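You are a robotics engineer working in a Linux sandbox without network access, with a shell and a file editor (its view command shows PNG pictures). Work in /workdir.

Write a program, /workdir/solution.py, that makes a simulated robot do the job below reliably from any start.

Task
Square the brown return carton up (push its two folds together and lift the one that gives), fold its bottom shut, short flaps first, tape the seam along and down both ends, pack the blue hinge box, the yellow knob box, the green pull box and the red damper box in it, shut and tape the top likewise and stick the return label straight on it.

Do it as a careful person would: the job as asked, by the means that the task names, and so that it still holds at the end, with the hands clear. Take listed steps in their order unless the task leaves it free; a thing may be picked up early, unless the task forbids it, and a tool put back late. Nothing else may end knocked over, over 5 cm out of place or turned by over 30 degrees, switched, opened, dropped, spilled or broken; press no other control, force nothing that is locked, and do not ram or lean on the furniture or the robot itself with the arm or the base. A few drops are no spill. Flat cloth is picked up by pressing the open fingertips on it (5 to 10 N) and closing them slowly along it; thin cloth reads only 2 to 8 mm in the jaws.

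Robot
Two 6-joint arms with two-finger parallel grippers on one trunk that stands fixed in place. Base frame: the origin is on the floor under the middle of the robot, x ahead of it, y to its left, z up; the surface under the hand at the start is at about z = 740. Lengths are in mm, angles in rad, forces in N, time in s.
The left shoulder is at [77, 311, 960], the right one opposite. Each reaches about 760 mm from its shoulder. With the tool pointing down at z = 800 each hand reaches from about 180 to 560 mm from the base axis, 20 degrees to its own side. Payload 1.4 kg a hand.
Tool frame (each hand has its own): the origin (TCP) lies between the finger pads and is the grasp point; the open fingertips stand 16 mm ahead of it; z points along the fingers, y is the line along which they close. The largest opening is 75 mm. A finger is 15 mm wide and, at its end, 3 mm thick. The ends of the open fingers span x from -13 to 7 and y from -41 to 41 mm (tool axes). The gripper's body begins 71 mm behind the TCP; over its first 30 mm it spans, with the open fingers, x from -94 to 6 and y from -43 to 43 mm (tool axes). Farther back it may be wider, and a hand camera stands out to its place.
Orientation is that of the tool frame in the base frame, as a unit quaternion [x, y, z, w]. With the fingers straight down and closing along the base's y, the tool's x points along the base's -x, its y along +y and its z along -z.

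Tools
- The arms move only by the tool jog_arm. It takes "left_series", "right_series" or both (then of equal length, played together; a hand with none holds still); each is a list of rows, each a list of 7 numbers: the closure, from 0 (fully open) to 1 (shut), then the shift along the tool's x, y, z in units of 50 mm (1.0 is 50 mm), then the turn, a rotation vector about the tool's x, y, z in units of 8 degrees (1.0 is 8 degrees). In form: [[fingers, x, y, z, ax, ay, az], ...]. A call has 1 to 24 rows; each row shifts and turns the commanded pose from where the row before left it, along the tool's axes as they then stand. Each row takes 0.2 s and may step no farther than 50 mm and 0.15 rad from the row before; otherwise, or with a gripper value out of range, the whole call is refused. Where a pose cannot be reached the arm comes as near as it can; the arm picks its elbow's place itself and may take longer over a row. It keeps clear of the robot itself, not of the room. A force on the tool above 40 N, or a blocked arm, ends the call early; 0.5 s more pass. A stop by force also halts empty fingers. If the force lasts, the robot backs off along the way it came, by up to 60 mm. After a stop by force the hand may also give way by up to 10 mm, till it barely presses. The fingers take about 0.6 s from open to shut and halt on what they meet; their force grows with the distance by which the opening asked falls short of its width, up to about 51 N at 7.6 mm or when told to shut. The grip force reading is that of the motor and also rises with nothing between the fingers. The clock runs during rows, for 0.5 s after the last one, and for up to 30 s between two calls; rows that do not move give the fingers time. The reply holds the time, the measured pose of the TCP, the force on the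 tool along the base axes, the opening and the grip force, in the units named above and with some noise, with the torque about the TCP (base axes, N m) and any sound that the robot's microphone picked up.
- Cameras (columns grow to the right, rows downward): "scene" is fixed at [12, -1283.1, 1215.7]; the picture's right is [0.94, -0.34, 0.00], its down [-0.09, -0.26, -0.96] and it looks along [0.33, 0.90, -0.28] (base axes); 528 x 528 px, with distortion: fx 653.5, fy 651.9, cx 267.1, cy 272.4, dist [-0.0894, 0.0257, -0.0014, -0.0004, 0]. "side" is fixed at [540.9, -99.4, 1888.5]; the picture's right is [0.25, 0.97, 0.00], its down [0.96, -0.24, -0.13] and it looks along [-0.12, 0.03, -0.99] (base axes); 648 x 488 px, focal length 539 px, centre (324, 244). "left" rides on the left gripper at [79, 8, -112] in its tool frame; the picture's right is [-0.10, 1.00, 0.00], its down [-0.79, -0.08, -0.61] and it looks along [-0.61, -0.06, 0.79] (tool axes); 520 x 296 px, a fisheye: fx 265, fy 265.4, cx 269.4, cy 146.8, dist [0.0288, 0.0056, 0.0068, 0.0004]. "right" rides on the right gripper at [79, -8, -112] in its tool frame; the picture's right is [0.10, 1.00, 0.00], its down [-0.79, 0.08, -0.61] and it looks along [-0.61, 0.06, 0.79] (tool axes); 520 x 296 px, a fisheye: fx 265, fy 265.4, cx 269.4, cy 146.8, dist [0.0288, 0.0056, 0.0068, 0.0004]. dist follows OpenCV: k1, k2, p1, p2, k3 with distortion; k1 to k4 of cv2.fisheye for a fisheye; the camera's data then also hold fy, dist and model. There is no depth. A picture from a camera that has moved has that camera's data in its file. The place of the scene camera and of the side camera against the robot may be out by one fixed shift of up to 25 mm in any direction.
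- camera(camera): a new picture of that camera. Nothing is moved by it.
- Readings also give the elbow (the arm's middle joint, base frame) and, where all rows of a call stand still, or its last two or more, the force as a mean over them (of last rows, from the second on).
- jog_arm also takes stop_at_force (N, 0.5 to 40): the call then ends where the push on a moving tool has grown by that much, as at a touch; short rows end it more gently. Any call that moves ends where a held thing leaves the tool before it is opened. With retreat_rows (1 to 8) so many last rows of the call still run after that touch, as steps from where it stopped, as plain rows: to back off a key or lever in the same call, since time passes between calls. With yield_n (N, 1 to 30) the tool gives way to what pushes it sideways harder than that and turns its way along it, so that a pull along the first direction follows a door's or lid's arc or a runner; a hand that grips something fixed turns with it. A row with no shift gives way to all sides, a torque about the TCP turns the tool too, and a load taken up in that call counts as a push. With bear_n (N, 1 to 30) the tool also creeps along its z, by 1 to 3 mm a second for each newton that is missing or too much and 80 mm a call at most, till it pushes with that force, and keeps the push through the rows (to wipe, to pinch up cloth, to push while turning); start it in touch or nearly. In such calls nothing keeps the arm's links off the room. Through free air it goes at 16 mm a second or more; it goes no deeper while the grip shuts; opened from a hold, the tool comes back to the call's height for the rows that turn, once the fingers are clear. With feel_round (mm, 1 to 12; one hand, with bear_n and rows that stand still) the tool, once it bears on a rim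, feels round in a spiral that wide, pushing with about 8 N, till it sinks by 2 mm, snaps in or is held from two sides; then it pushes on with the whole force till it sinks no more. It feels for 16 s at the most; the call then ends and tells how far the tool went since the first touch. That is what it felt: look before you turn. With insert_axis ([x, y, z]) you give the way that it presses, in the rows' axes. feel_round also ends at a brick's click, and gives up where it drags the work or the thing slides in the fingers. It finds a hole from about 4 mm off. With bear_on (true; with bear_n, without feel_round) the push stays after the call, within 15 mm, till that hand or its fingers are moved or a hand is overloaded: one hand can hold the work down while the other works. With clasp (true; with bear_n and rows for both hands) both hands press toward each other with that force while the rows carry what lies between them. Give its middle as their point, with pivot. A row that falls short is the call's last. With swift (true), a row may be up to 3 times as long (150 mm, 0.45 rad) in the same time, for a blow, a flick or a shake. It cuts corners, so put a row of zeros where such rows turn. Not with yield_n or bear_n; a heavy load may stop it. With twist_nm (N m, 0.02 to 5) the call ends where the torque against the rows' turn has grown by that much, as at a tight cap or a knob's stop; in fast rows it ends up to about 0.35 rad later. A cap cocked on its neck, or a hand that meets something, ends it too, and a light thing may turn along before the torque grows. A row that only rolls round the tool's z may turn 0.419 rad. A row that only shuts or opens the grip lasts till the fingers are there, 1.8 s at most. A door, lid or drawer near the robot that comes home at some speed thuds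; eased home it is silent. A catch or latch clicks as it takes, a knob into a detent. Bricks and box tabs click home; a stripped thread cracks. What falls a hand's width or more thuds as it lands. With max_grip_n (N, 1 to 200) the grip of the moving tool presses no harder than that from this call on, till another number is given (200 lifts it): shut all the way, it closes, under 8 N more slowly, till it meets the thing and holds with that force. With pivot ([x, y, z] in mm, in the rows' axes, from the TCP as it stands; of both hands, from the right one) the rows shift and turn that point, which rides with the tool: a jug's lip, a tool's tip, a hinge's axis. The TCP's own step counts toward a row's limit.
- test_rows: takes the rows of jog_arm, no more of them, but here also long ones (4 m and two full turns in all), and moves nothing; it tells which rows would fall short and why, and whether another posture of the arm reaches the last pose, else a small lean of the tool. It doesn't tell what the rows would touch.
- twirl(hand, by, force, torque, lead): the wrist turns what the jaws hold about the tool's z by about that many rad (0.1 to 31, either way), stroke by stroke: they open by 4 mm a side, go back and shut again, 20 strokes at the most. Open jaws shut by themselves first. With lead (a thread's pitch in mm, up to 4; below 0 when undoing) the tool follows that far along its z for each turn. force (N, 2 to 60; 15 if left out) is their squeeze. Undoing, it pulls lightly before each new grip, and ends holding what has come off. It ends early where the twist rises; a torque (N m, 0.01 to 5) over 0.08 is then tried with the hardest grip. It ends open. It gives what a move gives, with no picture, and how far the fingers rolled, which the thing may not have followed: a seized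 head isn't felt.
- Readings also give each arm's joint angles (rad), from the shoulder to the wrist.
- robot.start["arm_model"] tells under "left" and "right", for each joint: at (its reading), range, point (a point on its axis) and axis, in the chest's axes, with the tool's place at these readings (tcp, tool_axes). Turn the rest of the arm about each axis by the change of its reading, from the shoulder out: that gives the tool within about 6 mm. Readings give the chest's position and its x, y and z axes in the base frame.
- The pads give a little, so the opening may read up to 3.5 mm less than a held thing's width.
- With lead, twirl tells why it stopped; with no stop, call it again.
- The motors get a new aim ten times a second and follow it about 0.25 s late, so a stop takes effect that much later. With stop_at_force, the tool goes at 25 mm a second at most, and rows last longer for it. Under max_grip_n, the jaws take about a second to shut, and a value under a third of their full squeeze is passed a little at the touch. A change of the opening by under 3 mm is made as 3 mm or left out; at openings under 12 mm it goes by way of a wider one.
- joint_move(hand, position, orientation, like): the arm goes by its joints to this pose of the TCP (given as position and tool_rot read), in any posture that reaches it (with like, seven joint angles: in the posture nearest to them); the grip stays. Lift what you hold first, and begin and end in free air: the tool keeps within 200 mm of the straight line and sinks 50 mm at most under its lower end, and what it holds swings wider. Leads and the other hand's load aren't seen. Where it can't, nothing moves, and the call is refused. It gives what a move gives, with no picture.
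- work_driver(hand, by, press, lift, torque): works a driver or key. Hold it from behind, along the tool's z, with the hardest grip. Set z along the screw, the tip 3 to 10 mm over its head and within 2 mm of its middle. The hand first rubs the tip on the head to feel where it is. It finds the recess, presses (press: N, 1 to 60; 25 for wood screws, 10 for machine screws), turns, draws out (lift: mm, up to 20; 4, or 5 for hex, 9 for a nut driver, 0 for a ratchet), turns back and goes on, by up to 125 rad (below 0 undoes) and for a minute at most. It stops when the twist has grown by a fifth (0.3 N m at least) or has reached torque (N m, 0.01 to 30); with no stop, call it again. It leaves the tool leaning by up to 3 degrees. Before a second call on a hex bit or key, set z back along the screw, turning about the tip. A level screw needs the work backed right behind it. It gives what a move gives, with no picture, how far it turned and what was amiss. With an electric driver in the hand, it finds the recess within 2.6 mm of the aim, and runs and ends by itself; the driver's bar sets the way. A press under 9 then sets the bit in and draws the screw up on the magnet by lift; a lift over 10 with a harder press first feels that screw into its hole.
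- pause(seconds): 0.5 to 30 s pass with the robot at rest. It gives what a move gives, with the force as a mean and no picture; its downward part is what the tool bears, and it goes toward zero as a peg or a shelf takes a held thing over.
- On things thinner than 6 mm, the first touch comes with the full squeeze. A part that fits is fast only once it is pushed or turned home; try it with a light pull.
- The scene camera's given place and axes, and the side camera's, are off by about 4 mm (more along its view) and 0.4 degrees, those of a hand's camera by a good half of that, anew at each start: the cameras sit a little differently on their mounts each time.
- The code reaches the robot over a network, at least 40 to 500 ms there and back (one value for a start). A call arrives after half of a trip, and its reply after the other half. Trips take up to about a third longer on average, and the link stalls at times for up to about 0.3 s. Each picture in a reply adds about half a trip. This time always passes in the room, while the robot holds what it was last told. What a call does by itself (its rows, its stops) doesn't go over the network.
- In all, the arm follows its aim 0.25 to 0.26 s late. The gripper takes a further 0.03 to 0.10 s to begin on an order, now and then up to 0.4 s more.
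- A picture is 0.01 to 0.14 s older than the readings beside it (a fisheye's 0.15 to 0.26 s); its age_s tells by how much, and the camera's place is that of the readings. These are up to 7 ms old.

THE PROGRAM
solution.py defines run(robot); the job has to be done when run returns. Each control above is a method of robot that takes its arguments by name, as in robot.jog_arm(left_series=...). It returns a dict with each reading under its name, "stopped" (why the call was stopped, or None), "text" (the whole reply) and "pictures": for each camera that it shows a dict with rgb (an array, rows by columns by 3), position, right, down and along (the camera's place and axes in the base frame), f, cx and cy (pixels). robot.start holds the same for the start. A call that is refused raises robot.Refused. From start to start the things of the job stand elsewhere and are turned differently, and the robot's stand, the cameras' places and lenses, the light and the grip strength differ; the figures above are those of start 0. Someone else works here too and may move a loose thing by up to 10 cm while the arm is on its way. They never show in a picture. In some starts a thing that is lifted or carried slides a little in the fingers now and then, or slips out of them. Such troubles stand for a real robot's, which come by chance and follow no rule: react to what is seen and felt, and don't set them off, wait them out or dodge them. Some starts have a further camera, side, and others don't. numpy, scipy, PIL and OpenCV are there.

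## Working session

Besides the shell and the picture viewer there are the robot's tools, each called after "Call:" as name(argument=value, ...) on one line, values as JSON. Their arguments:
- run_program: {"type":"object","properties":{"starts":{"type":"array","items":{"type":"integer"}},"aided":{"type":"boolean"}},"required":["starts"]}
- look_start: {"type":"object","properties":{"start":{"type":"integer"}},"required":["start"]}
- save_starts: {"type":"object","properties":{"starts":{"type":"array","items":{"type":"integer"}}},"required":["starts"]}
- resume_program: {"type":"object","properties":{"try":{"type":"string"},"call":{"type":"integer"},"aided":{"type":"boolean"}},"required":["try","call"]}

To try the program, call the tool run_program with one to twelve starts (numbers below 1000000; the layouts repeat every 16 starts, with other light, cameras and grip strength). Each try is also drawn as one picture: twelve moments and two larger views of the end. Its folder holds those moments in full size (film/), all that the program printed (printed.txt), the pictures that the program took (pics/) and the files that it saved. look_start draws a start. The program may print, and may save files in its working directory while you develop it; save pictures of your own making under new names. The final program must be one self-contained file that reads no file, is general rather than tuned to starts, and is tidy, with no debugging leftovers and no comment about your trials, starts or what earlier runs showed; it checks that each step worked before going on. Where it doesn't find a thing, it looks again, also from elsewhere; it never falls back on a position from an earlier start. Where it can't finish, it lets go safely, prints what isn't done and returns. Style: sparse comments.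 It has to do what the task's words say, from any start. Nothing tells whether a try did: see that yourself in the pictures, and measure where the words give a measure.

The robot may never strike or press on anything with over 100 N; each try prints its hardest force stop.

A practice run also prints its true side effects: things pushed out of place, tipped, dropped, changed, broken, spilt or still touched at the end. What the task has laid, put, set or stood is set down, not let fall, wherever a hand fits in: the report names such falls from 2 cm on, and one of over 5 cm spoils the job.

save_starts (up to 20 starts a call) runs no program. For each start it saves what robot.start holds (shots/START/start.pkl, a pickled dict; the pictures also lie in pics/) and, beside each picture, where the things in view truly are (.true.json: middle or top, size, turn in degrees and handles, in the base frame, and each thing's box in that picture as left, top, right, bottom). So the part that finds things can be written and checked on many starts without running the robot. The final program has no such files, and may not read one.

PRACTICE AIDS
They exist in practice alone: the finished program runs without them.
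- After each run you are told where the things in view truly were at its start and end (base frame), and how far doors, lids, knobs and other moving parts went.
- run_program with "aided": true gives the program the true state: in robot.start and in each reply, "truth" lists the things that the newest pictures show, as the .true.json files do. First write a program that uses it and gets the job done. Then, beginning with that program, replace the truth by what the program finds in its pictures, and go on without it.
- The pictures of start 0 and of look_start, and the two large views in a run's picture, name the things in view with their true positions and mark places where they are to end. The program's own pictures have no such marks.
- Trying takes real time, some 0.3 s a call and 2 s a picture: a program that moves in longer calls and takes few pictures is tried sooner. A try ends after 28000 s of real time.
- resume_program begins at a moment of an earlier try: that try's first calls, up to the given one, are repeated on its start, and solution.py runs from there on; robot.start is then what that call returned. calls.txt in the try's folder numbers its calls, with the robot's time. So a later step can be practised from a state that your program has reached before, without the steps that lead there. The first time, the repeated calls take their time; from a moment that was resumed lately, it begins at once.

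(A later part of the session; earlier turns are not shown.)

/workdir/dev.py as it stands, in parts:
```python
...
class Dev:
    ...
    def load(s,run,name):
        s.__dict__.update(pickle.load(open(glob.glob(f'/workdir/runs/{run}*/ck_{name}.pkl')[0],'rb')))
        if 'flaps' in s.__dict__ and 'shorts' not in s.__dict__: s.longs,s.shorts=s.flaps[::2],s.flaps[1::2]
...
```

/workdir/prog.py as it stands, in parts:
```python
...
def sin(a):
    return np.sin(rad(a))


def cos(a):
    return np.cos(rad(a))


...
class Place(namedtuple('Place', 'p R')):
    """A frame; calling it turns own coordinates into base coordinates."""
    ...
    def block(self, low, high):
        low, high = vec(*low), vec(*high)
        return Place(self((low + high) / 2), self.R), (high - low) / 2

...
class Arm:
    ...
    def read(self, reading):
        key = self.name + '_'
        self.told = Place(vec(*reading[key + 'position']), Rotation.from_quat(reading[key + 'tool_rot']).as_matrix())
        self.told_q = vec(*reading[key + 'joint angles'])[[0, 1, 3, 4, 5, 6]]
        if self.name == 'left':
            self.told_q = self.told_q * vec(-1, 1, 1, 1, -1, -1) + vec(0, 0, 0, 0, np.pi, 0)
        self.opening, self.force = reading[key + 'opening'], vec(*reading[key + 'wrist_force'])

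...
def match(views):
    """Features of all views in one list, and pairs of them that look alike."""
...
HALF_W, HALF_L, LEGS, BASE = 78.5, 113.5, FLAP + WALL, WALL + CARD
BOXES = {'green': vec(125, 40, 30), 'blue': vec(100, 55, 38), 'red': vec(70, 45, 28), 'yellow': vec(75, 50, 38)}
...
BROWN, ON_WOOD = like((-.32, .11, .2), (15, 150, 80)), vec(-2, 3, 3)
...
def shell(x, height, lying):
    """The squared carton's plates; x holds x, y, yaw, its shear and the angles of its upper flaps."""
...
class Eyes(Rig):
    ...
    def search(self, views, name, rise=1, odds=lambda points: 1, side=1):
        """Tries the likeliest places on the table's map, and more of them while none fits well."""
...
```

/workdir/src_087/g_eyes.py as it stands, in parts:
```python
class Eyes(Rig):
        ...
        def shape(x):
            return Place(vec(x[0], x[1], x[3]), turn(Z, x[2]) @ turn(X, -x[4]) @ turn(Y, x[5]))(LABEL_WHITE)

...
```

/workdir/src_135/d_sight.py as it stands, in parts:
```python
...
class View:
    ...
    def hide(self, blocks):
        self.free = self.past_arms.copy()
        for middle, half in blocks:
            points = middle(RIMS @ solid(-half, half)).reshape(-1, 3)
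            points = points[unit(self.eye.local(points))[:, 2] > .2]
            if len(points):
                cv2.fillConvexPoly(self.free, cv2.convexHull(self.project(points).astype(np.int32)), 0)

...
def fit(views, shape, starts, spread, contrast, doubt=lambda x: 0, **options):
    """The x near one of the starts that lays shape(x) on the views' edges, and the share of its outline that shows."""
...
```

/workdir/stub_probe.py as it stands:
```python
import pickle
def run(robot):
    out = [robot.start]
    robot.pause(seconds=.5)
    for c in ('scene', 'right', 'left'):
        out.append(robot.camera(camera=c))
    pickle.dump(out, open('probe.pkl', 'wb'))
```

View /workdir/v/a.png

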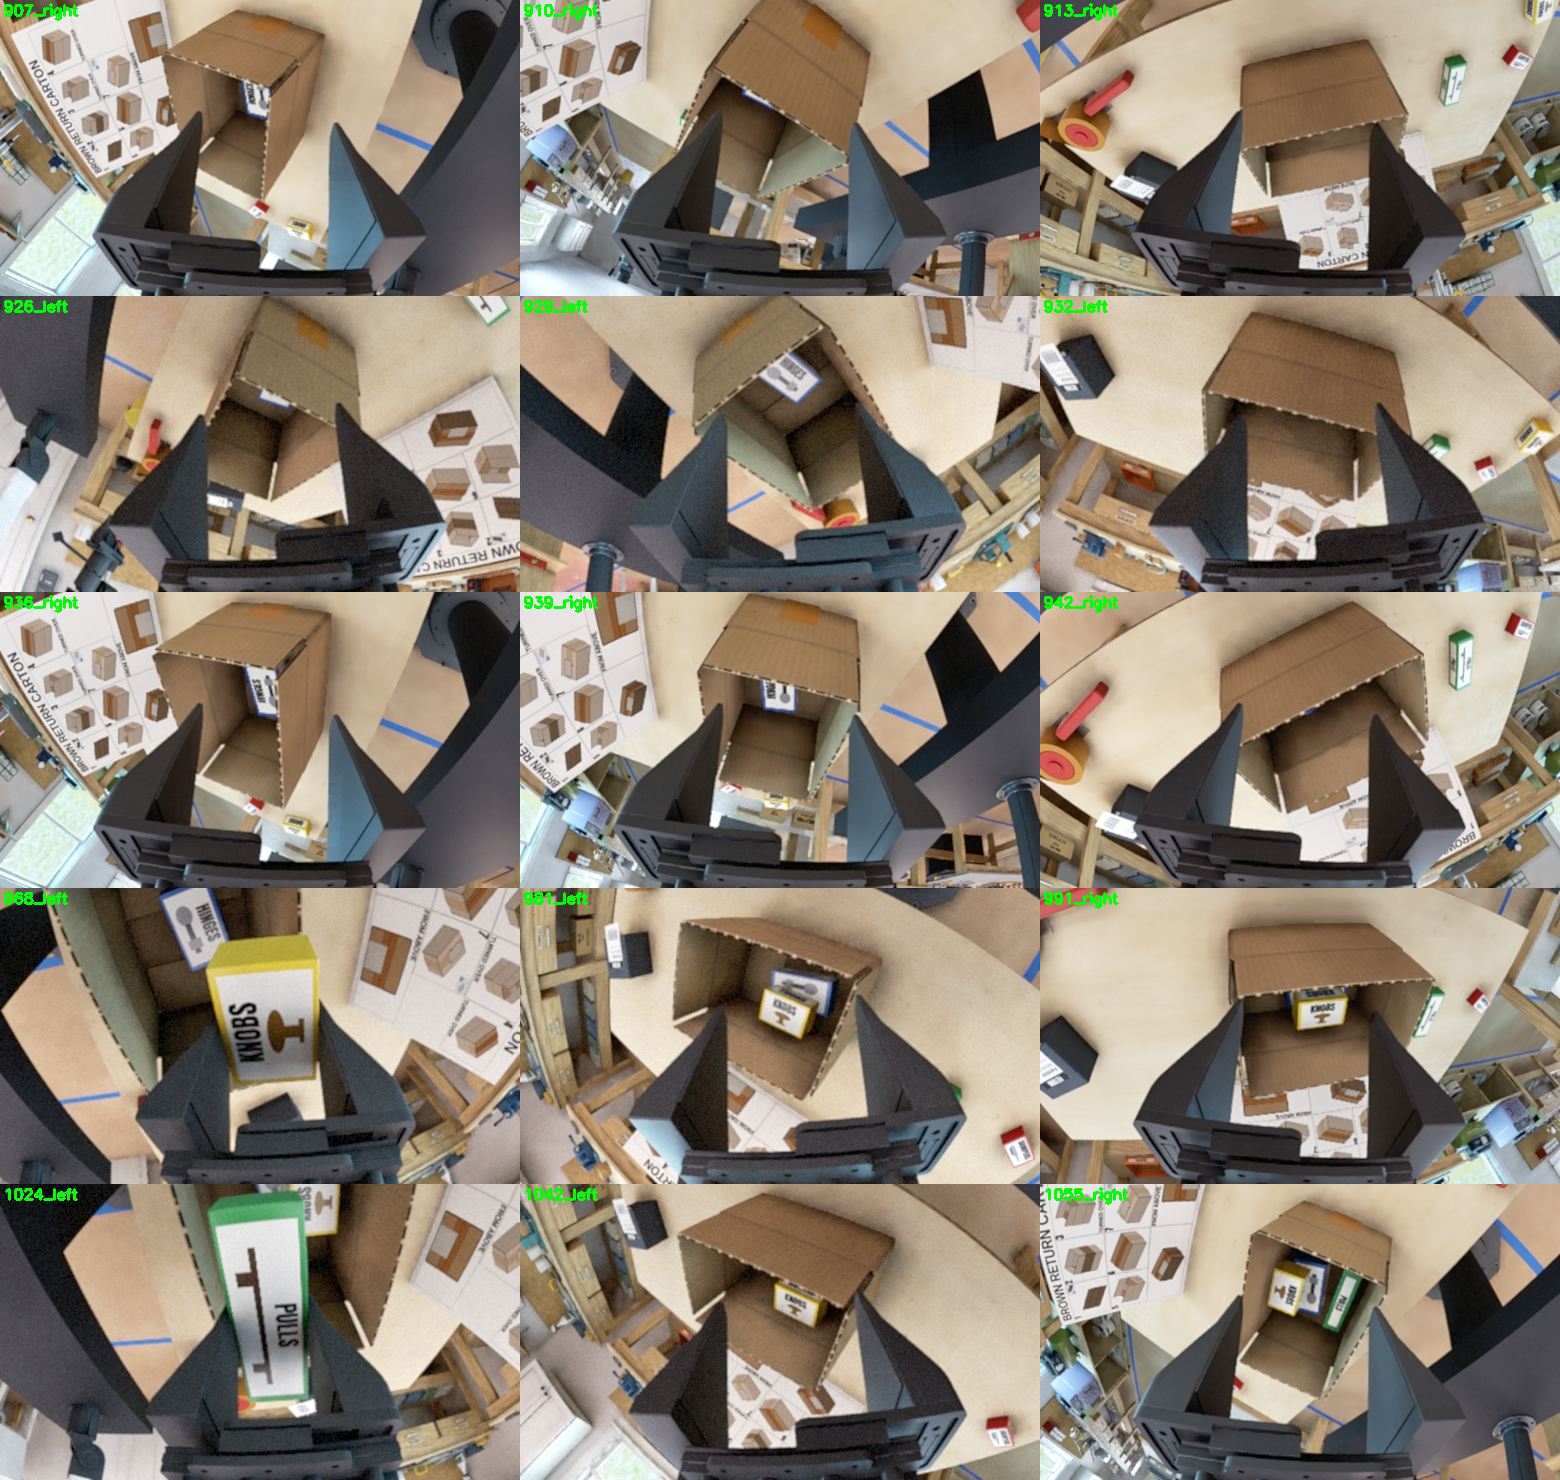

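```bash
cd /workdir && python3 - <<'E'
import glob,re,numpy as np
for d in sorted(glob.glob('runs/13[36]_*')):
    L=open(d+'/log.txt').read().split('\n')
    i=next((i for i,l in enumerate(L) if 'slide blue' in l),None)
    if i is None: continue
    seg=L[i:i+6]
    sh=[l for l in L[:i] if ' shell ' in l][-1]; sh2=next(l for l in L[i:] if ' shell ' in l)
    a=np.array(re.search(r'shell \[([^\]]*)',sh).group(1).split(),float)[:4]; b=np.array(re.search(r'shell \[([^\]]*)',sh2).group(1).split(),float)[:4]
    e=re.search(r'err \[([^\]]*)',sh).group(1).split()[:3]
    inl=next(l for l in seg if '] in l' in l); c=[l for l in seg if 'blue hinge' in l][-1]
    m=re.search(r'carton \[([^\]]*)\] yaw (\S+).*box \[([^\]]*)\] (\S+)',c); C=np.array(m[1].split(),float); y=np.radians(float(m[2])+90); B=np.array(m[3].split(),float)
    R=np.array([[np.cos(y),-np.sin(y)],[np.sin(y),np.cos(y)]]); loc=(B-C)[:2]@R+(76.75,0)
    print(d[-3:],a.astype(int),'err',e,'moved',(b-a).astype(int),'blue',loc.round().astype(int),round((float(m[4])-float(m[2])+90)%180-90),re.sub(' +',' ',inl[inl.index('miss'):]))
E
python3 - <<'E'
import cv2,numpy as np,glob,re
d='/workdir/runs/137_start141/pics/'
num=lambda f:int(re.match(r'\d+',f.split('/')[-1]).group())
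fs=[f for f in sorted(glob.glob(d+'*.png'),key=num) if 835<=num(f)<=903]
ims=[]
for f in fs[-12:]:
    im=cv2.imread(f); im=(255*(im/255.)**.7).astype('uint8'); im=cv2.resize(im,None,fx=.75,fy=.75,interpolation=cv2.INTER_AREA); cv2.putText(im,f.split('/')[-1][:-4],(3,15),0,.5,(0,255,0),2); ims.append(im)
while len(ims)%4: ims.append(ims[0]*0)
cv2.imwrite('/workdir/v/a.png',np.vstack([np.hstack(ims[i:i+4]) for i in range(0,len(ims),4)])); print(len(fs))
E
sed -n 818,842p runs/137_start141/calls.txt | sed 's/ s / /;s/jog_arm/j/;s/pause/p/;s/camera/CAM/' | tr '\n' ';'
```

```text
101 [415  35   7   2] err ['0', '2', '-1'] moved [3 3 1 0] blue [33 10] 0 miss [ 0 0 -3] [0 0 0] F [0 0 2] o 54
102 [413  35   7   0] err ['0', '1', '0'] moved [ 2  1  1 -1] blue [32 15] 0 miss [-2 1 -7] [0 0 0] F [ 0 -1 0] o 54
103 [414  32   5   1] err ['1', '1', '0'] moved [6 2 0 0] blue [33 12] 0 miss [-1 1 -3] [0 0 0] F [0 0 2] o 54
104 [413  30   7  -2] err ['1', '-1', '0'] moved [4 2 1 1] blue [33 13] -1 miss [-1 3 -5] [0 0 0] F [ 0 0 -2] o 54
105 [415  30   7   0] err ['2', '1', '1'] moved [0 5 0 1] blue [31 14] -1 miss [ 1 0 -4] [0 0 0] F [1 0 1] o 54
107 [413  33   7   1] err ['-1', '2', '0'] moved [4 3 0 1] blue [34 13] -1 miss [ 0 -1 -4] [0 0 0] F [ 1 -1 0] o 54
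108 [412  33   7   1] err ['1', '3', '0'] moved [ 0  6  0 -2] blue [32 11] 0 miss [ 3 -3 -3] [0 0 0] F [-1 0 2] o 54
109 [419  18   4  -2] err ['1', '1', '0'] moved [ 6  1  1 -1] blue [34 15] 0 miss [-2 -1 -3] [0 0 0] F [-1 0 2] o 54
110 [412  33   7   2] err ['2', '2', '0'] moved [1 3 0 0] blue [34 12] 1 miss [ 0 0 -8] [0 1 0] F [ 0 -1 1] o 54
111 [409  30   7   0] err ['0', '0', '0'] moved [ 1  2 -1  0] blue [33 13] 0 miss [ 2 0 -5] [0 0 0] F [-2 1 0] o 54
112 [411  33   7   0] err ['0', '1', '0'] moved [ 1  2  0 -1] blue [33 11] 0 miss [ 1 0 -4] [0 0 0] F [0 0 1] o 54
125 [413  31   7  -1] err ['1', '2', '0'] moved [ 5  0  2 -1] blue [34 15] -1 miss [-1 -1 -8] [0 0 0] F [ 0 0 -1] o 54
126 [414  32   7   1] err ['3', '1', '-1'] moved [2 0 0 0] blue [34  9] 0 miss [-2 1 -5] [0 0 0] F [ 0 0 -1] o 54
127 [411  35   7   0] err ['-1', '1', '0'] moved [2 2 0 0] blue [33 15] 0 miss [ 2 -1 -4] [0 0 0] F [0 0 2] o 54
128 [412  31   7  -2] err ['0', '0', '0'] moved [ 1  3 -1  0] blue [33 14] 0 miss [-1 -1 -3] [0 1 0] F [-1 -1 0] o 54
129 [414  32   7   1] err ['5', '0', '1'] moved [ 3  0  1 -1] blue [33 12] 0 miss [ 0 0 -5] [0 0 0] F [ 0 -1 0] o 54
130 [413  27   7   1] err ['-1', '0', '0'] moved [2 4 0 0] blue [31 10] -2 miss [ 1 -1 -5] [0 0 0] F [-2 -1 0] o 54
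131 [411  32   7   0] err ['1', '1', '0'] moved [ 4  5  1 -1] blue [33 14] 0 miss [ 2 -3 -2] [-1 0 0] F [ 0 -1 1] o 54
132 [412  32   7  -2] err ['0', '0', '-1'] moved [3 2 0 0] blue [34 13] 0 miss [-2 -1 -3] [0 1 0] F [ 0 -1 0] o 54
133 [414  31   7   0] err ['0', '0', '0'] moved [3 2 0 1] blue [33 14] 1 miss [ 0 0 -4] [0 0 0] F [-1 1 1] o 54
134 [412  30   7   0] err ['2', '1', '0'] moved [1 1 0 0] blue [33 13] 0 miss [ 2 0 -3] [0 0 0] F [ 1 -1 -1] o 54
135 [414  30   7   3] err ['1', '1', '0'] moved [4 2 0 0] blue [32  9] 1 miss [-2 1 -3] [0 0 0] F [ 1 1 -1] o 54
136 [411  30   7  -2] err ['0', '1', '0'] moved [3 3 1 1] blue [32 12] 0 miss [-3 2 -2] [0 0 0] F [ 0 -1 2] o 54
15
818 1686.2 j;819 1689.1 j;820 1690.4 p;821 1690.7 CAM;822 1692.5 j;823 1693.5 j;824 1694.5 j;825 1697.6 j;826 1698.6 j;827 1699.6 j;828 1701.2 j;829 1702.8 j;830 1704.8 j;831 1706.6 j;832 1708.5 j;833 1709.8 p;834 1710.1 CAM;835 1713.7 j;836 1715.0 p;837 1715.3 CAM;838 1717.1 j;839 1718.4 p;840 1718.7 CAM;841 1721.9 j;842 1725.9 j;
```

View /workdir/v/a.png

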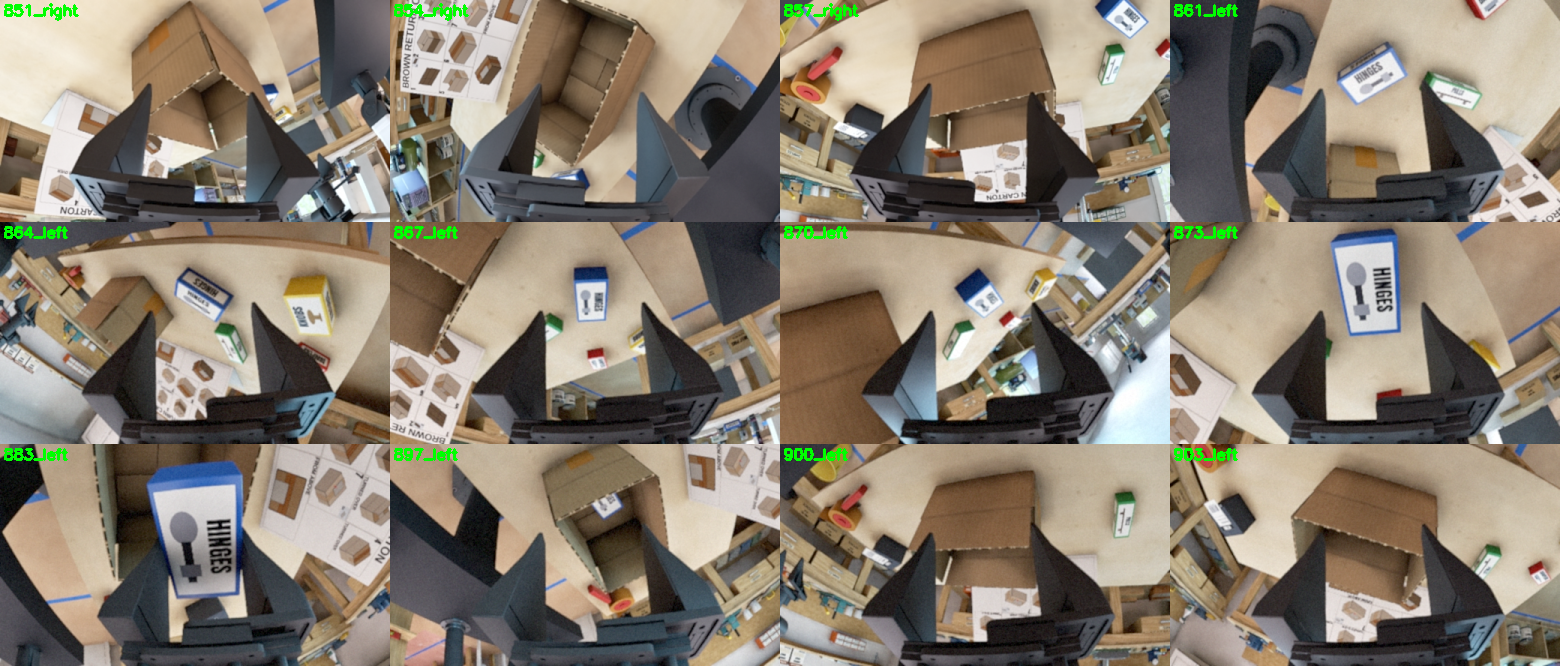

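```bash
cd /workdir && cp stub_probe.py solution.py && sed -n 405,445p runs/137_start143/calls.txt | sed 's/ s / /;s/jog_arm/j/;s/pause/p/;s/camera/CAM/' | tr '\n' ';'; echo; sed -n 520,570p runs/137_start143/calls.txt | sed 's/ s / /;s/jog_arm/j/;s/pause/p/;s/camera/CAM/' | tr '\n' ';'; echo;  sed -n 645,680p runs/137_start143/calls.txt | sed 's/ s / /;s/jog_arm/j/;s/pause/p/;s/camera/CAM/' | tr '\n' ';'
```

```text
405 743.7 j;406 744.6 j;407 745.4 j;408 746.2 j;409 747.0 j;410 747.8 j;411 748.7 j;412 749.5 j;413 750.3 j;414 751.1 j;415 756.1 j;416 757.3 j;417 758.2 j;418 759.0 j;419 760.0 j;420 760.9 j;421 761.7 j;422 762.7 j;423 763.5 j;424 764.4 j;425 765.7 j;426 766.5 joint_move;427 767.9 j;428 769.7 j;429 770.5 joint_move;430 771.8 j;431 776.2 j;432 777.2 joint_move;433 785.2 j;434 789.1 j;435 790.5 j;436 791.9 j;437 792.8 j;438 793.9 j;439 795.3 j;440 799.5 j;441 801.2 j;442 805.7 j;443 806.8 p;444 806.9 CAM;445 808.4 j;
520 921.9 j;521 922.7 j;522 923.5 j;523 924.4 j;524 925.2 j;525 926.0 j;526 926.8 j;527 927.6 j;528 928.5 j;529 929.3 j;530 930.1 j;531 930.9 j;532 931.8 j;533 932.6 j;534 933.4 j;535 934.2 j;536 935.2 j;537 936.1 j;538 941.0 j;539 941.8 joint_move;540 942.6 j;541 943.5 joint_move;542 944.3 j;543 945.1 joint_move;544 946.4 j;545 948.3 j;546 949.3 j;547 950.1 j;548 955.7 j;549 958.8 j;550 959.6 joint_move;551 960.4 j;552 961.3 joint_move;553 968.6 j;554 969.4 joint_move;555 974.9 j;556 980.1 j;557 981.5 j;558 983.0 j;559 983.8 j;560 984.8 j;561 986.2 j;562 990.5 j;563 991.3 joint_move;564 992.9 j;565 996.1 j;566 997.2 p;567 997.3 CAM;568 998.8 j;569 999.9 p;570 1000.0 CAM;
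645 1117.5 j;646 1118.3 j;647 1119.1 j;648 1120.0 j;649 1120.8 j;650 1121.7 j;651 1122.5 j;652 1123.3 j;653 1124.3 j;654 1125.1 j;655 1125.9 j;656 1126.7 j;657 1127.5 j;658 1128.4 j;659 1129.2 j;660 1130.0 j;661 1134.9 j;662 1135.7 joint_move;663 1136.5 j;664 1137.4 joint_move;665 1138.4 j;666 1139.2 joint_move;667 1140.2 j;668 1142.1 j;669 1143.1 j;670 1143.9 j;671 1149.5 j;672 1152.7 j;673 1153.5 joint_move;674 1154.4 j;675 1155.3 joint_move;676 1161.6 j;677 1165.4 j;678 1166.9 j;679 1168.3 j;680 1169.2 j;
```

Call:
resume_program(try="137_start141", call=825, aided=true)

```text
start 141: the program ran to its end; ended at 1700 s after 4 calls; force stops 0; side effects: rc hinges is still touched; picture: runs/138_start141/film.png
truly, at the start (base frame, mm): brown return carton middle [371.0, 115.0, 742.0], turned -94.0 degrees; blue hinge box middle [349.0, 321.0, 759.0], turned 55.0 degrees; brown return carton inside top [326.0, 119.0, 818.0], turned -94.0 degrees; yellow knob box middle [324.0, 516.0, 759.0], turned -161.0 degrees; green pull box middle [555.0, 361.0, 755.0], turned 11.0 degrees; red damper box middle [472.0, 525.0, 754.0], turned 67.0 degrees; return label middle [551.0, -436.0, 815.0], turned -65.0 degrees; brown return carton back bottom flap middle [271.0, -27.0, 751.0], turned to 0.0 degrees (shut 90.0, open 0.0); brown return carton right bottom flap middle [272.0, -63.0, 744.0], turned to -0.0 degrees (shut 90.0, open 0.0); brown return carton back wall middle [359.0, -34.0, 751.0], turned to 178.0 degrees (shut 90.0, open 0.0); brown return carton right wall middle [357.0, -69.0, 744.0], turned to 2.0 degrees (shut 90.0, open 0.0); brown return carton front bottom flap middle [282.0, 122.0, 742.0], turned to 0.0 degrees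 (shut 90.0, open 0.0); brown return carton left bottom flap middle [289.0, 157.0, 748.0], turned to 0.0 degrees (shut 90.0, open 0.0); brown return carton back top flap middle [448.0, -41.0, 751.0], turned to 0.0 degrees (shut 90.0, open 0.0); brown return carton left wall middle [373.0, 150.0, 748.0], turned to 2.0 degrees (shut 90.0, open 0.0); brown return carton right top flap middle [441.0, -76.0, 744.0], turned to -0.0 degrees (shut 90.0, open 0.0)
truly, at the end (base frame, mm): brown return carton middle [527.0, 32.0, 792.0], turned -92.0 degrees; blue hinge box middle [451.0, 48.0, 782.0], turned -82.0 degrees; brown return carton inside top [450.0, 34.0, 748.0], turned -92.0 degrees; yellow knob box middle [324.0, 516.0, 759.0], turned -161.0 degrees; green pull box middle [512.0, 343.0, 755.0], turned 5.0 degrees; red damper box middle [472.0, 525.0, 754.0], turned 67.0 degrees; return label middle [551.0, -436.0, 815.0], turned -65.0 degrees; brown return carton back bottom flap middle [411.0, 39.0, 742.0], turned to 90.4 degrees (shut 90.0, open 0.0); brown return carton front bottom flap middle [489.0, 33.0, 742.0], turned to 90.4 degrees (shut 90.0, open 0.0); brown return carton back wall middle [373.0, 40.0, 792.0], turned to 88.4 degrees (shut 90.0, open 0.0); brown return carton left bottom flap middle [451.0, 110.0, 747.0], turned to 91.8 degrees (shut 90.0, open 0.0); brown return carton left wall middle [453.0, 148.0, 792.0], turned to 91.6 degrees (shut 90.0, open 0.0); brown return carton right bottom flap middle [449.0, -38.0, 746.0], turned to 91.0 degrees (shut 90.0, open 0.0); brown return carton back top flap middle [374.0, 40.0, 881.0], turned to 1.2 degrees (shut 90.0, open 0.0); brown return carton front top flap middle [526.0, 32.0,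 881.0], turned to 0.8 degrees (shut 90.0, open 0.0); brown return carton right wall middle [447.0, -76.0, 792.0], turned to 91.6 degrees (shut 90.0, open 0.0)
truly, parts that move: brown return carton back bottom flap turns from 90 (shut) to 0 (open) degrees: 0 at the start, -10.2 to 90.5 on the way, 90.4 at the end; brown return carton right bottom flap turns from 90 (shut) to 0 (open) degrees: -0 at the start, -0 to 154.1 on the way, 91 at the end; brown return carton back wall turns from 90 (shut) to 0 (open) degrees: 178 at the start, 45.8 to 178 on the way, 88.4 at the end; brown return carton right wall turns from 90 (shut) to 0 (open) degrees: 2 at the start, 2 to 134.2 on the way, 91.6 at the end; brown return carton front bottom flap turns from 90 (shut) to 0 (open) degrees: 0 at the start, -0.7 to 90.6 on the way, 90.4 at the end; brown return carton left bottom flap turns from 90 (shut) to 0 (open) degrees: 0 at the start, -0.1 to 154.3 on the way, 91.8 at the end; brown return carton back top flap turns from 90 (shut) to 0 (open) degrees: 0 at the start, -0.4 to 3.5 on the way, 1.2 at the end; brown return carton left wall turns from 90 (shut) to 0 (open) degrees: 2 at the start, 2 to 134.2 on the way, 91.6 at the end
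```

```bash
cd /workdir && cp final_135.py solution.py
```

```text
(no output)
```

```bash
cd /workdir; python3 - <<'E'
import cv2,numpy as np,glob,pickle,sys
sys.path.insert(0,'/workdir')
import dev
ims=[cv2.imread('runs/137_start141/pics/883_left.png')]
for s in (125,129,130):
    d=pickle.load(open(glob.glob(f'runs/136_start{s}/views_*slide_blue.pkl')[0],'rb'))
    v=d['views'][0]; print(v.__dict__.keys()); ims.append(np.ascontiguousarray(v.rgb[...,::-1]).astype('uint8'))
ims=[(255*(i/255.)**.7).astype('uint8') for i in ims]
cv2.imwrite('v/a.png',np.vstack([np.hstack(ims[:2]),np.hstack(ims[2:])]))
E
sed -n 1,135p src/d_sight.py | grep -v "^$" | sed -n 1,75p; grep -n "^def fit" -A62 src/d_sight.py | cut -d- -f2-
```

```text
dict_keys(['arm', 'rgb', 'cast', 'focal', 'centre', 'fisheye', 'mount', 'q', 'slack', 'eye', 'free', 'past_arms'])
dict_keys(['arm', 'rgb', 'cast', 'focal', 'centre', 'fisheye', 'mount', 'q', 'slack', 'eye', 'free', 'past_arms'])
dict_keys(['arm', 'rgb', 'cast', 'focal', 'centre', 'fisheye', 'mount', 'q', 'slack', 'eye', 'free', 'past_arms'])
# ---------------------------------------------------------------- the hand cameras
TONES = vec([1 / 3, 1, 0], [1 / 3, -1, 1], [1 / 3, 0, -1])
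FINGER = vec((9, -3, 20), (9, 6, 20), (-12, -3, 20), (9, -3, -75), (9, 29, -55), (9, 27, -78), (-45, -3, -40), (-45, 27, -60))
RACK = vec(*product((-25, 14), (-42, 0, 42), (-72, -105)))
class View:
    """A hand camera's picture; the arm's calibration tells where it was taken from."""
    def __init__(self, arm, other, picture):
        self.arm, self.rgb, self.cast = arm, picture['rgb'], NONE
        self.focal, self.centre = vec(picture['f'], picture['fy']), vec(picture['cx'], picture['cy'])
        angles = np.linspace(0, 1.4, 300)
        self.fisheye = angles, angles * (1 + angles[:, None] ** vec(2, 4, 6, 8) @ picture['dist'])
        axes = Rotation.from_matrix(np.c_[picture['right'], picture['down'], picture['along']]).as_matrix()
        self.mount = Place(arm.told.local(picture['position']), arm.told.R.T @ axes)
        chain, tool = arm.chain(arm.q), arm.pose
        self.q, self.slack = arm.q - arm.offset, (tool.p - chain.p, chain.R.T @ tool.R)
        self.locate()
        self.free = self.past_arms = np.ones(self.rgb.shape[:2], np.uint8)
        for body in (arm, other):
            balls = zip(*body.body(body.q, 1 - body.opening / OPENING))
            for ball, radius in (pair for i, pair in enumerate(balls) if body is other or i not in FINGERS):
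                way = norm(ball - self.eye.p)
                if way > radius + 8 and self.eye.local(ball)[2] > .2 * way:
                    cv2.circle(self.free, self.project(ball).astype(int).tolist(),
                               int(1.1 * self.focal[0] * np.arcsin(radius / way)), 0, -1)
        for part in (RACK, *[(FINGER + arm.opening / 2 * Y) * (1, side, 1) for side in (-1, 1)]):
            cv2.fillConvexPoly(self.free, cv2.convexHull(self.project(tool(part)).astype(np.int32)), 0)
    def locate(self):
        p, R = self.arm.chain(self.q + self.arm.offset)[:2]
        tool = Place(p + self.slack[0], R @ self.slack[1])
        self.eye = Place(tool(self.mount.p + self.arm.mount[:3]), tool.R @ spin(self.arm.mount[3:]) @ self.mount.R)
    def hide(self, blocks):
        self.free = self.past_arms.copy()
        for middle, half in blocks:
            points = middle(RIMS @ solid(-half, half)).reshape(-1, 3)
            points = points[unit(self.eye.local(points))[:, 2] > .2]
            if len(points):
                cv2.fillConvexPoly(self.free, cv2.convexHull(self.project(points).astype(np.int32)), 0)
    @cached_property
    def tone(self):
        """Logarithms of brightness, red over green and green over blue."""
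        return (np.log(cv2.GaussianBlur(self.rgb + np.float32(12), (0, 0), .6)) @ TONES).astype(np.float32)
    def sample(self, image, pixels):
        """The image's values at the pixels, and whether these are in plain view."""
        pixels = pixels.astype(np.float32)
        return cv2.remap(image, pixels, None, cv2.INTER_LINEAR), cv2.remap(self.free, pixels, None, cv2.INTER_NEAREST) > 0
    def sees(self, point):
        return self.sample(self.free, self.project(point)[None, None])[1].item()
    def bent(self):
        angles, radii = self.fisheye
        return angles, radii * (1 + self.arm.optics[0] + self.arm.optics[1] * angles ** 2)
    def project(self, points):
        d = self.eye.local(points)
        radius = np.interp(np.arctan2(norm(d[..., :2], axis=-1), d[..., 2]), *self.bent())
        return unit(d[..., :2]) * radius[..., None] * self.focal + self.centre + self.arm.optics[2:]
    def rays(self, pixels):
        u = (pixels - self.centre - self.arm.optics[2:]) / self.focal
        angle = np.interp(norm(u, axis=-1), *self.bent()[::-1])[..., None]
        return np.concatenate([unit(u) * np.sin(angle), np.cos(angle)], -1) @ self.eye.R.T
def match(views):
    """Features of all views in one list, and pairs of them that look alike."""
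    sift, pixels, looks, pairs = cv2.SIFT_create(900, contrastThreshold=.02, enable_precise_upscale=True), [], [], []
    for view in views:
        keys, d = sift.detectAndCompute(cv2.cvtColor(view.rgb, cv2.COLOR_RGB2GRAY), view.free)
        pixels.append(np.reshape([key.pt for key in keys], (-1, 2)))
        looks.append(np.sqrt(d / d.sum(1, keepdims=True)) if len(keys) > 8 else None)
    first = np.cumsum([0] + [len(p) for p in pixels])
    for i, j in combinations([i for i, d in enumerate(looks) if d is not None], 2):
        unlike = 1 - looks[i] @ looks[j].T
        best, rows = np.argpartition(unlike, 1, axis=1)[:, :2], np.arange(len(unlike))
        good = (unlike[rows, best[:, 0]] < .6 * unlike[rows, best[:, 1]]) & (unlike.argmin(0)[best[:, 0]] == rows)
        if good.sum() >= 8:
            pairs += list(np.c_[first[i] + rows[good], first[j] + best[good, 0]])
    return pixels, np.reshape(pairs, (-1, 2))
FAULTS = np.r_[rad([.7, .35, .3, 3, 2, 2.2]), [2.2] * 3, [.004] * 3, .005, .005, 2, 2, .0035, .0035, 10, 6, 6]
JITTER = rad(vec(.12, .05, .05, .06, .08, .05))
206:def fit(views, shape, starts, spread, contrast, doubt=lambda x: 0, **options):
    """The x near one of the starts that lays shape(x) on the views' edges, and the share of its outline that shows."""
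    spread = vec(*spread)
    grid = vec(*product(*[np.linspace(-s, s, n) for s, n in zip(spread, (13, 13, 9))]))
    grid = np.pad(grid, ((0, 0), (0, len(spread) - 3)))

    def rough(start):
        scores = Edges(views, shape, start, contrast, np.arange(-50., 51), **options).scores(grid, 5)
        return scores.max(), start + grid[scores.argmax()]

    def fine(x):
        mean = x
        for widths in ((5, 5, 4, 4, 3, 3), (3, 2.5, 2, 2, 2, 2), (2, 1.5, 1.5, 1.5, 1.5, 1.5)):
            edges = Edges(views, shape, x, contrast, np.arange(-12, 12.1, .5), **options)
            x = x + edges.draw(0 * x, x - mean, spread, widths)
        edges = Edges(views, shape, x, contrast, vec(-1, 0, 1), **options)
        whole, outline = (np.average(edges.strength.max(1), weights=edges.weight * part) for part in (1, edges.outer))
        return whole - doubt(x), x, outline

    best = sorted((rough(vec(*start)) for start in starts), key=lambda found: -found[0])[:3]
    return max((fine(x) for _, x in best), key=lambda found: found[0])[1:]


GRID = np.stack(np.mgrid[60:1100:4, -860:860:4, :1], -1)[:, :, 0].astype(float)


def mosaic(views, z, likeness):
    """A map of likeness(tone) at height z over the table."""
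    points, total, weights = GRID + (TABLE + z) * Z, 0, 1e-3
    for view in views:
        values, seen = view.sample(likeness(view.tone - view.cast).astype(np.float32), view.project(points))
        way = view.eye.p - points
        weight = seen * (way[..., 2] * 400 / (way ** 2).sum(-1)) ** 3
        total, weights = total + weight * values, weights + weight
    return (total / weights).astype(np.float32)


def whiten(views):
    """Gives each view the tone that the bare table has in it."""
    points = GRID[60:190:3, 100:340:3] + TABLE * Z
    tones = np.ma.masked_invalid([np.where(seen[..., None], tone, np.nan)
                                  for tone, seen in (view.sample(view.tone, view.project(points)) for view in views)])
    tones, casts = tones.reshape(len(views), -1, 3), np.zeros((len(views), 1, 3))
    for _ in range(3):
        common = np.ma.median(tones - casts, 0)
        bare = (common[:, 0] > np.ma.median(common[:, 0])).filled(False)
        casts = np.ma.median((tones - common)[:, bare], 1, keepdims=True).filled(0)
    for view, cast in zip(views, casts[:, 0] + np.ma.median(common[bare], 0).filled(0)):
        view.cast = cast


def spotted(chart, plates, yaws):
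    """The likeliest places of the shape on a map: for each, x, y and yaw at all yaws, the best first, and a score."""
    size, scores = int(norm(plates[..., :2], axis=-1).max() / 3) + 14, []
    for yaw in yaws:
        stamp = np.zeros((2 * size + 1,) * 2, np.float32)
        for corners in CORNERS @ place(0, 0, 0, yaw)(plates):
            cv2.fillConvexPoly(stamp, (corners[:, 1::-1] / 4 + size).round().astype(np.int32), 1)
        scores.append(cv2.filter2D(chart, -1, stamp - cv2.GaussianBlur(stamp, (0, 0), 4), borderType=cv2.BORDER_CONSTANT))
    scores, points = np.reshape(scores, (len(yaws), -1)), GRID.reshape(-1, 3)[:, :2]
    while True:
        near = norm(points - points[scores.max(0).argmax()], axis=1) < 60
        starts = np.c_[points[near][scores[:, near].argmax(1)], yaws]
```

View /workdir/v/a.png

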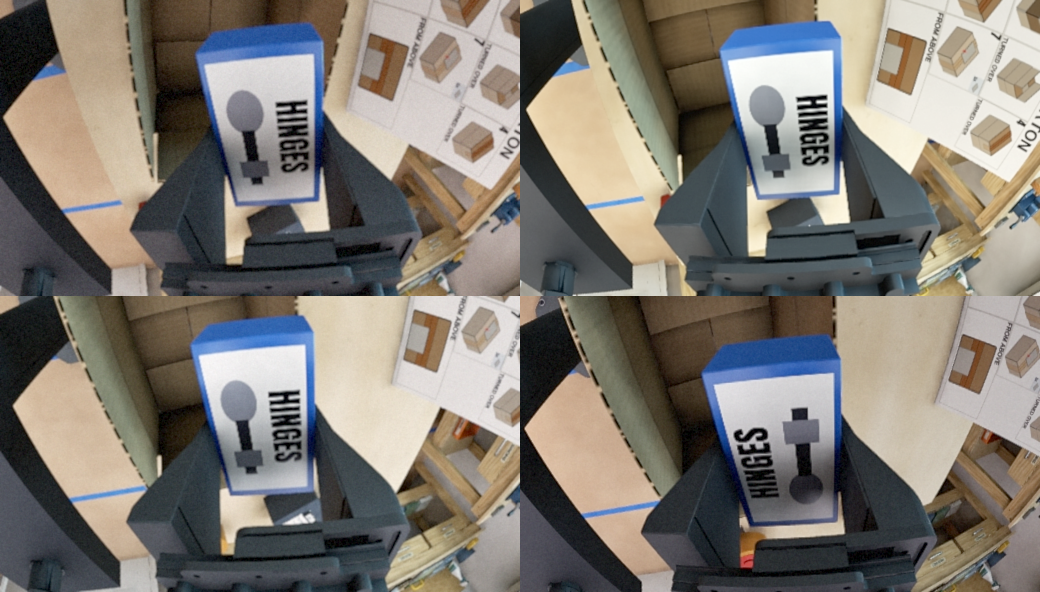

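```bash
cd /workdir && grep -n "^class Edges" -A62 src/d_sight.py | cut -d- -f2- | head -64; nproc; cat > t52.py <<'E'
import sys,glob,pickle,re
sys.path.insert(0,'/workdir')
from dev import *
from multiprocessing import Pool
def one(f):
    d=pickle.load(open(f,'rb')); n=int(re.search(r'views_(\d+)',f)[1]); name=f.split('_')[-1][:-4]
    rims=[g for g in sorted(glob.glob(os.path.dirname(f)+'/views_*_rim.pkl')) if int(re.search(r'views_(\d+)',g)[1])<n]
    x0=pickle.load(open(rims[-1],'rb'))['x']; v=d['views'][0]; hand,held=d['hand'],d['held']
    box=Place(hand(held.p),hand.R@held.R); v.hide([box.block(-BOXES[name]/2-(14,3,3),BOXES[name]/2+(14,3,3))])
    out=[]
    for off in ((0,0,0),(15,0,0),(-15,0,0),(0,0,7),(-37,-3,9),(0,30,0),(0,-30,0)):
        b=x0+np.r_[off,[0]*5]
        x,q=fit([v],lambda x:shell(np.r_[x,b[3:]],BASE,False),[b[:3]],(30,30,9),ON_WOOD,creases=.6)
        out.append(np.r_[x-x0[:3],q*100])
    return f[5:17],name,np.array(out)
if __name__=='__main__':
    fs=sorted(glob.glob('runs/13[36]_*/views_*slide_*.pkl'))
    R=Pool(8).map(one,fs)
    A=np.array([r[2] for r in R])
    for k in range(A.shape[1]): print(k,'abs pct50/90/max',np.percentile(np.abs(A[:,k,:3]),(50,90,100),axis=0).T.round(1).tolist(),'q',np.percentile(A[:,k,3],(0,10,50)).round())
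    for r in R:
        if np.abs(r[2][0,:3]/(6,10,2.5)).max()>1: print(r[0],r[1],r[2][0])
E
time OMP_NUM_THREADS=1 python3 t52.py
```

```text
163:class Edges:
    """The contrast that the views show across the outline of shape(x), by the offset from it in pixels."""

    def __init__(self, views, shape, x, contrast, offsets, creases=0):
        plates = shape(x)
        points = (RIMS @ np.array([plates] + [shape(x + .1 * d) for d in np.eye(len(x))])).reshape(len(x) + 1, -1, 3)
        along = np.repeat(SIDES @ plates, len(STEPS), 1).reshape(-1, 3)
        found = [(0 * offsets[None], 0 * x[None], vec(.3), [True])]
        for view in views:
            eye, pixels = view.eye.p, view.project(points)
            normal = unit(view.project(points[0] + .01 * along) - pixels[0])[:, ::-1] * (1, -1)
            before, after = (depth(eye, view.rays(pixels[0] + side * normal), plates) for side in (-1, 1))
            sign, way = np.isfinite(before) * 1. - np.isfinite(after), norm(points[0] - eye, axis=1)
            inner = (sign == 0) & (np.minimum(before, after) > way - 8) & (creases > 0)
            use = ((sign != 0) | inner) & view.sample(view.free, pixels[:1])[1][0]
            if not use.any():
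                continue
            (a, a_seen), (b, b_seen) = (view.sample(view.tone, pixels[0, use, None] + (offsets[:, None] + side)
                                                    * normal[use, None]) for side in (-1, 1))
            outline = np.tanh(np.maximum(sign[use, None] * ((a - b) @ contrast), 0))
            crease = creases * np.tanh(5 * np.abs(a - b)[..., 0])
            found.append((np.where(inner[use, None], crease, outline) * a_seen * b_seen,
                          (10 * (pixels[1:] - pixels[0]) * normal).sum(-1).T[use],
                          np.minimum(norm(along[use], axis=1) / way[use], .25), sign[use] != 0))
        self.offsets = offsets
        self.strength, self.slope, self.weight, self.outer = map(np.concatenate, zip(*found))

    def scores(self, changes, blur):
        smooth = cv2.blur(self.strength, (blur, 1))
        at = np.interp(changes @ self.slope.T, self.offsets, np.arange(len(self.offsets))).round().astype(int)
        return smooth[np.arange(len(smooth)), at] @ self.weight / self.weight.sum()

    def draw(self, change, stray, spread, widths):
        """Draws the change on to the nearest edges, in ever narrower windows."""
        for width in widths:
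            off = self.offsets - (self.slope @ change)[:, None]
            pull = self.strength ** 2 * np.exp(-.5 * (off / width) ** 2)
            weighed = self.slope.T * (8 * self.weight * pull.max(1) / width)
            change = change + np.linalg.solve(weighed @ self.slope + np.diag(spread ** -2.), weighed @ (
                (pull * off).sum(1) / (pull.sum(1) + 1e-9)) - (stray + change) / spread ** 2)
        return change


def fit(views, shape, starts, spread, contrast, doubt=lambda x: 0, **options):
    """The x near one of the starts that lays shape(x) on the views' edges, and the share of its outline that shows."""
    spread = vec(*spread)
    grid = vec(*product(*[np.linspace(-s, s, n) for s, n in zip(spread, (13, 13, 9))]))
    grid = np.pad(grid, ((0, 0), (0, len(spread) - 3)))

    def rough(start):
        scores = Edges(views, shape, start, contrast, np.arange(-50., 51), **options).scores(grid, 5)
        return scores.max(), start + grid[scores.argmax()]

    def fine(x):
        mean = x
        for widths in ((5, 5, 4, 4, 3, 3), (3, 2.5, 2, 2, 2, 2), (2, 1.5, 1.5, 1.5, 1.5, 1.5)):
            edges = Edges(views, shape, x, contrast, np.arange(-12, 12.1, .5), **options)
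            x = x + edges.draw(0 * x, x - mean, spread, widths)
        edges = Edges(views, shape, x, contrast, vec(-1, 0, 1), **options)
        whole, outline = (np.average(edges.strength.max(1), weights=edges.weight * part) for part in (1, edges.outer))
        return whole - doubt(x), x, outline

    best = sorted((rough(vec(*start)) for start in starts), key=lambda found: -found[0])[:3]
2
0 abs pct50/90/max [[1.1, 2.0, 3.8], [1.5, 6.7, 29.1], [0.3, 0.9, 2.1]] q [34. 55. 79.]
1 abs pct50/90/max [[1.1, 2.4, 3.8], [1.6, 6.9, 48.8], [0.4, 0.8, 9.3]] q [25. 53. 77.]
2 abs pct50/90/max [[1.1, 20.0, 31.1], [1.7, 32.7, 43.5], [0.4, 1.3, 3.7]] q [30. 36. 69.]
3 abs pct50/90/max [[1.1, 2.6, 31.1], [1.2, 4.0, 26.8], [0.3, 1.0, 11.8]] q [35. 53. 75.]
4 abs pct50/90/max [[26.2, 32.3, 51.8], [22.2, 43.0, 47.7], [1.0, 7.0, 14.2]] q [ 1. 11. 33.]
5 abs pct50/90/max [[0.9, 2.0, 26.0], [1.9, 25.3, 43.5], [0.3, 1.0, 7.6]] q [31. 45. 75.]
6 abs pct50/90/max [[1.2, 5.4, 30.4], [2.1, 26.0, 63.8], [0.4, 1.4, 7.9]] q [ 8. 25. 78.]
133_start105 blue [ 0.8 10.5  0.1 67.6]
133_start108 blue [ 1.  10.5  0.3 57.4]
133_start110 yellow [ 1.3 10.9  0.5 46.1]
133_start111 blue [-0.6 29.1 -0.1 54.6]
133_start112 blue [ 0.3 14.6 -0.3 34.4]
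136_start129 blue [ 1.3 10.6 -0.1 47.9]
136_start133 blue [ 0.  26.4 -0.3 46.9]
real	0m5.686s
user	0m10.100s
sys	0m0.546s
```

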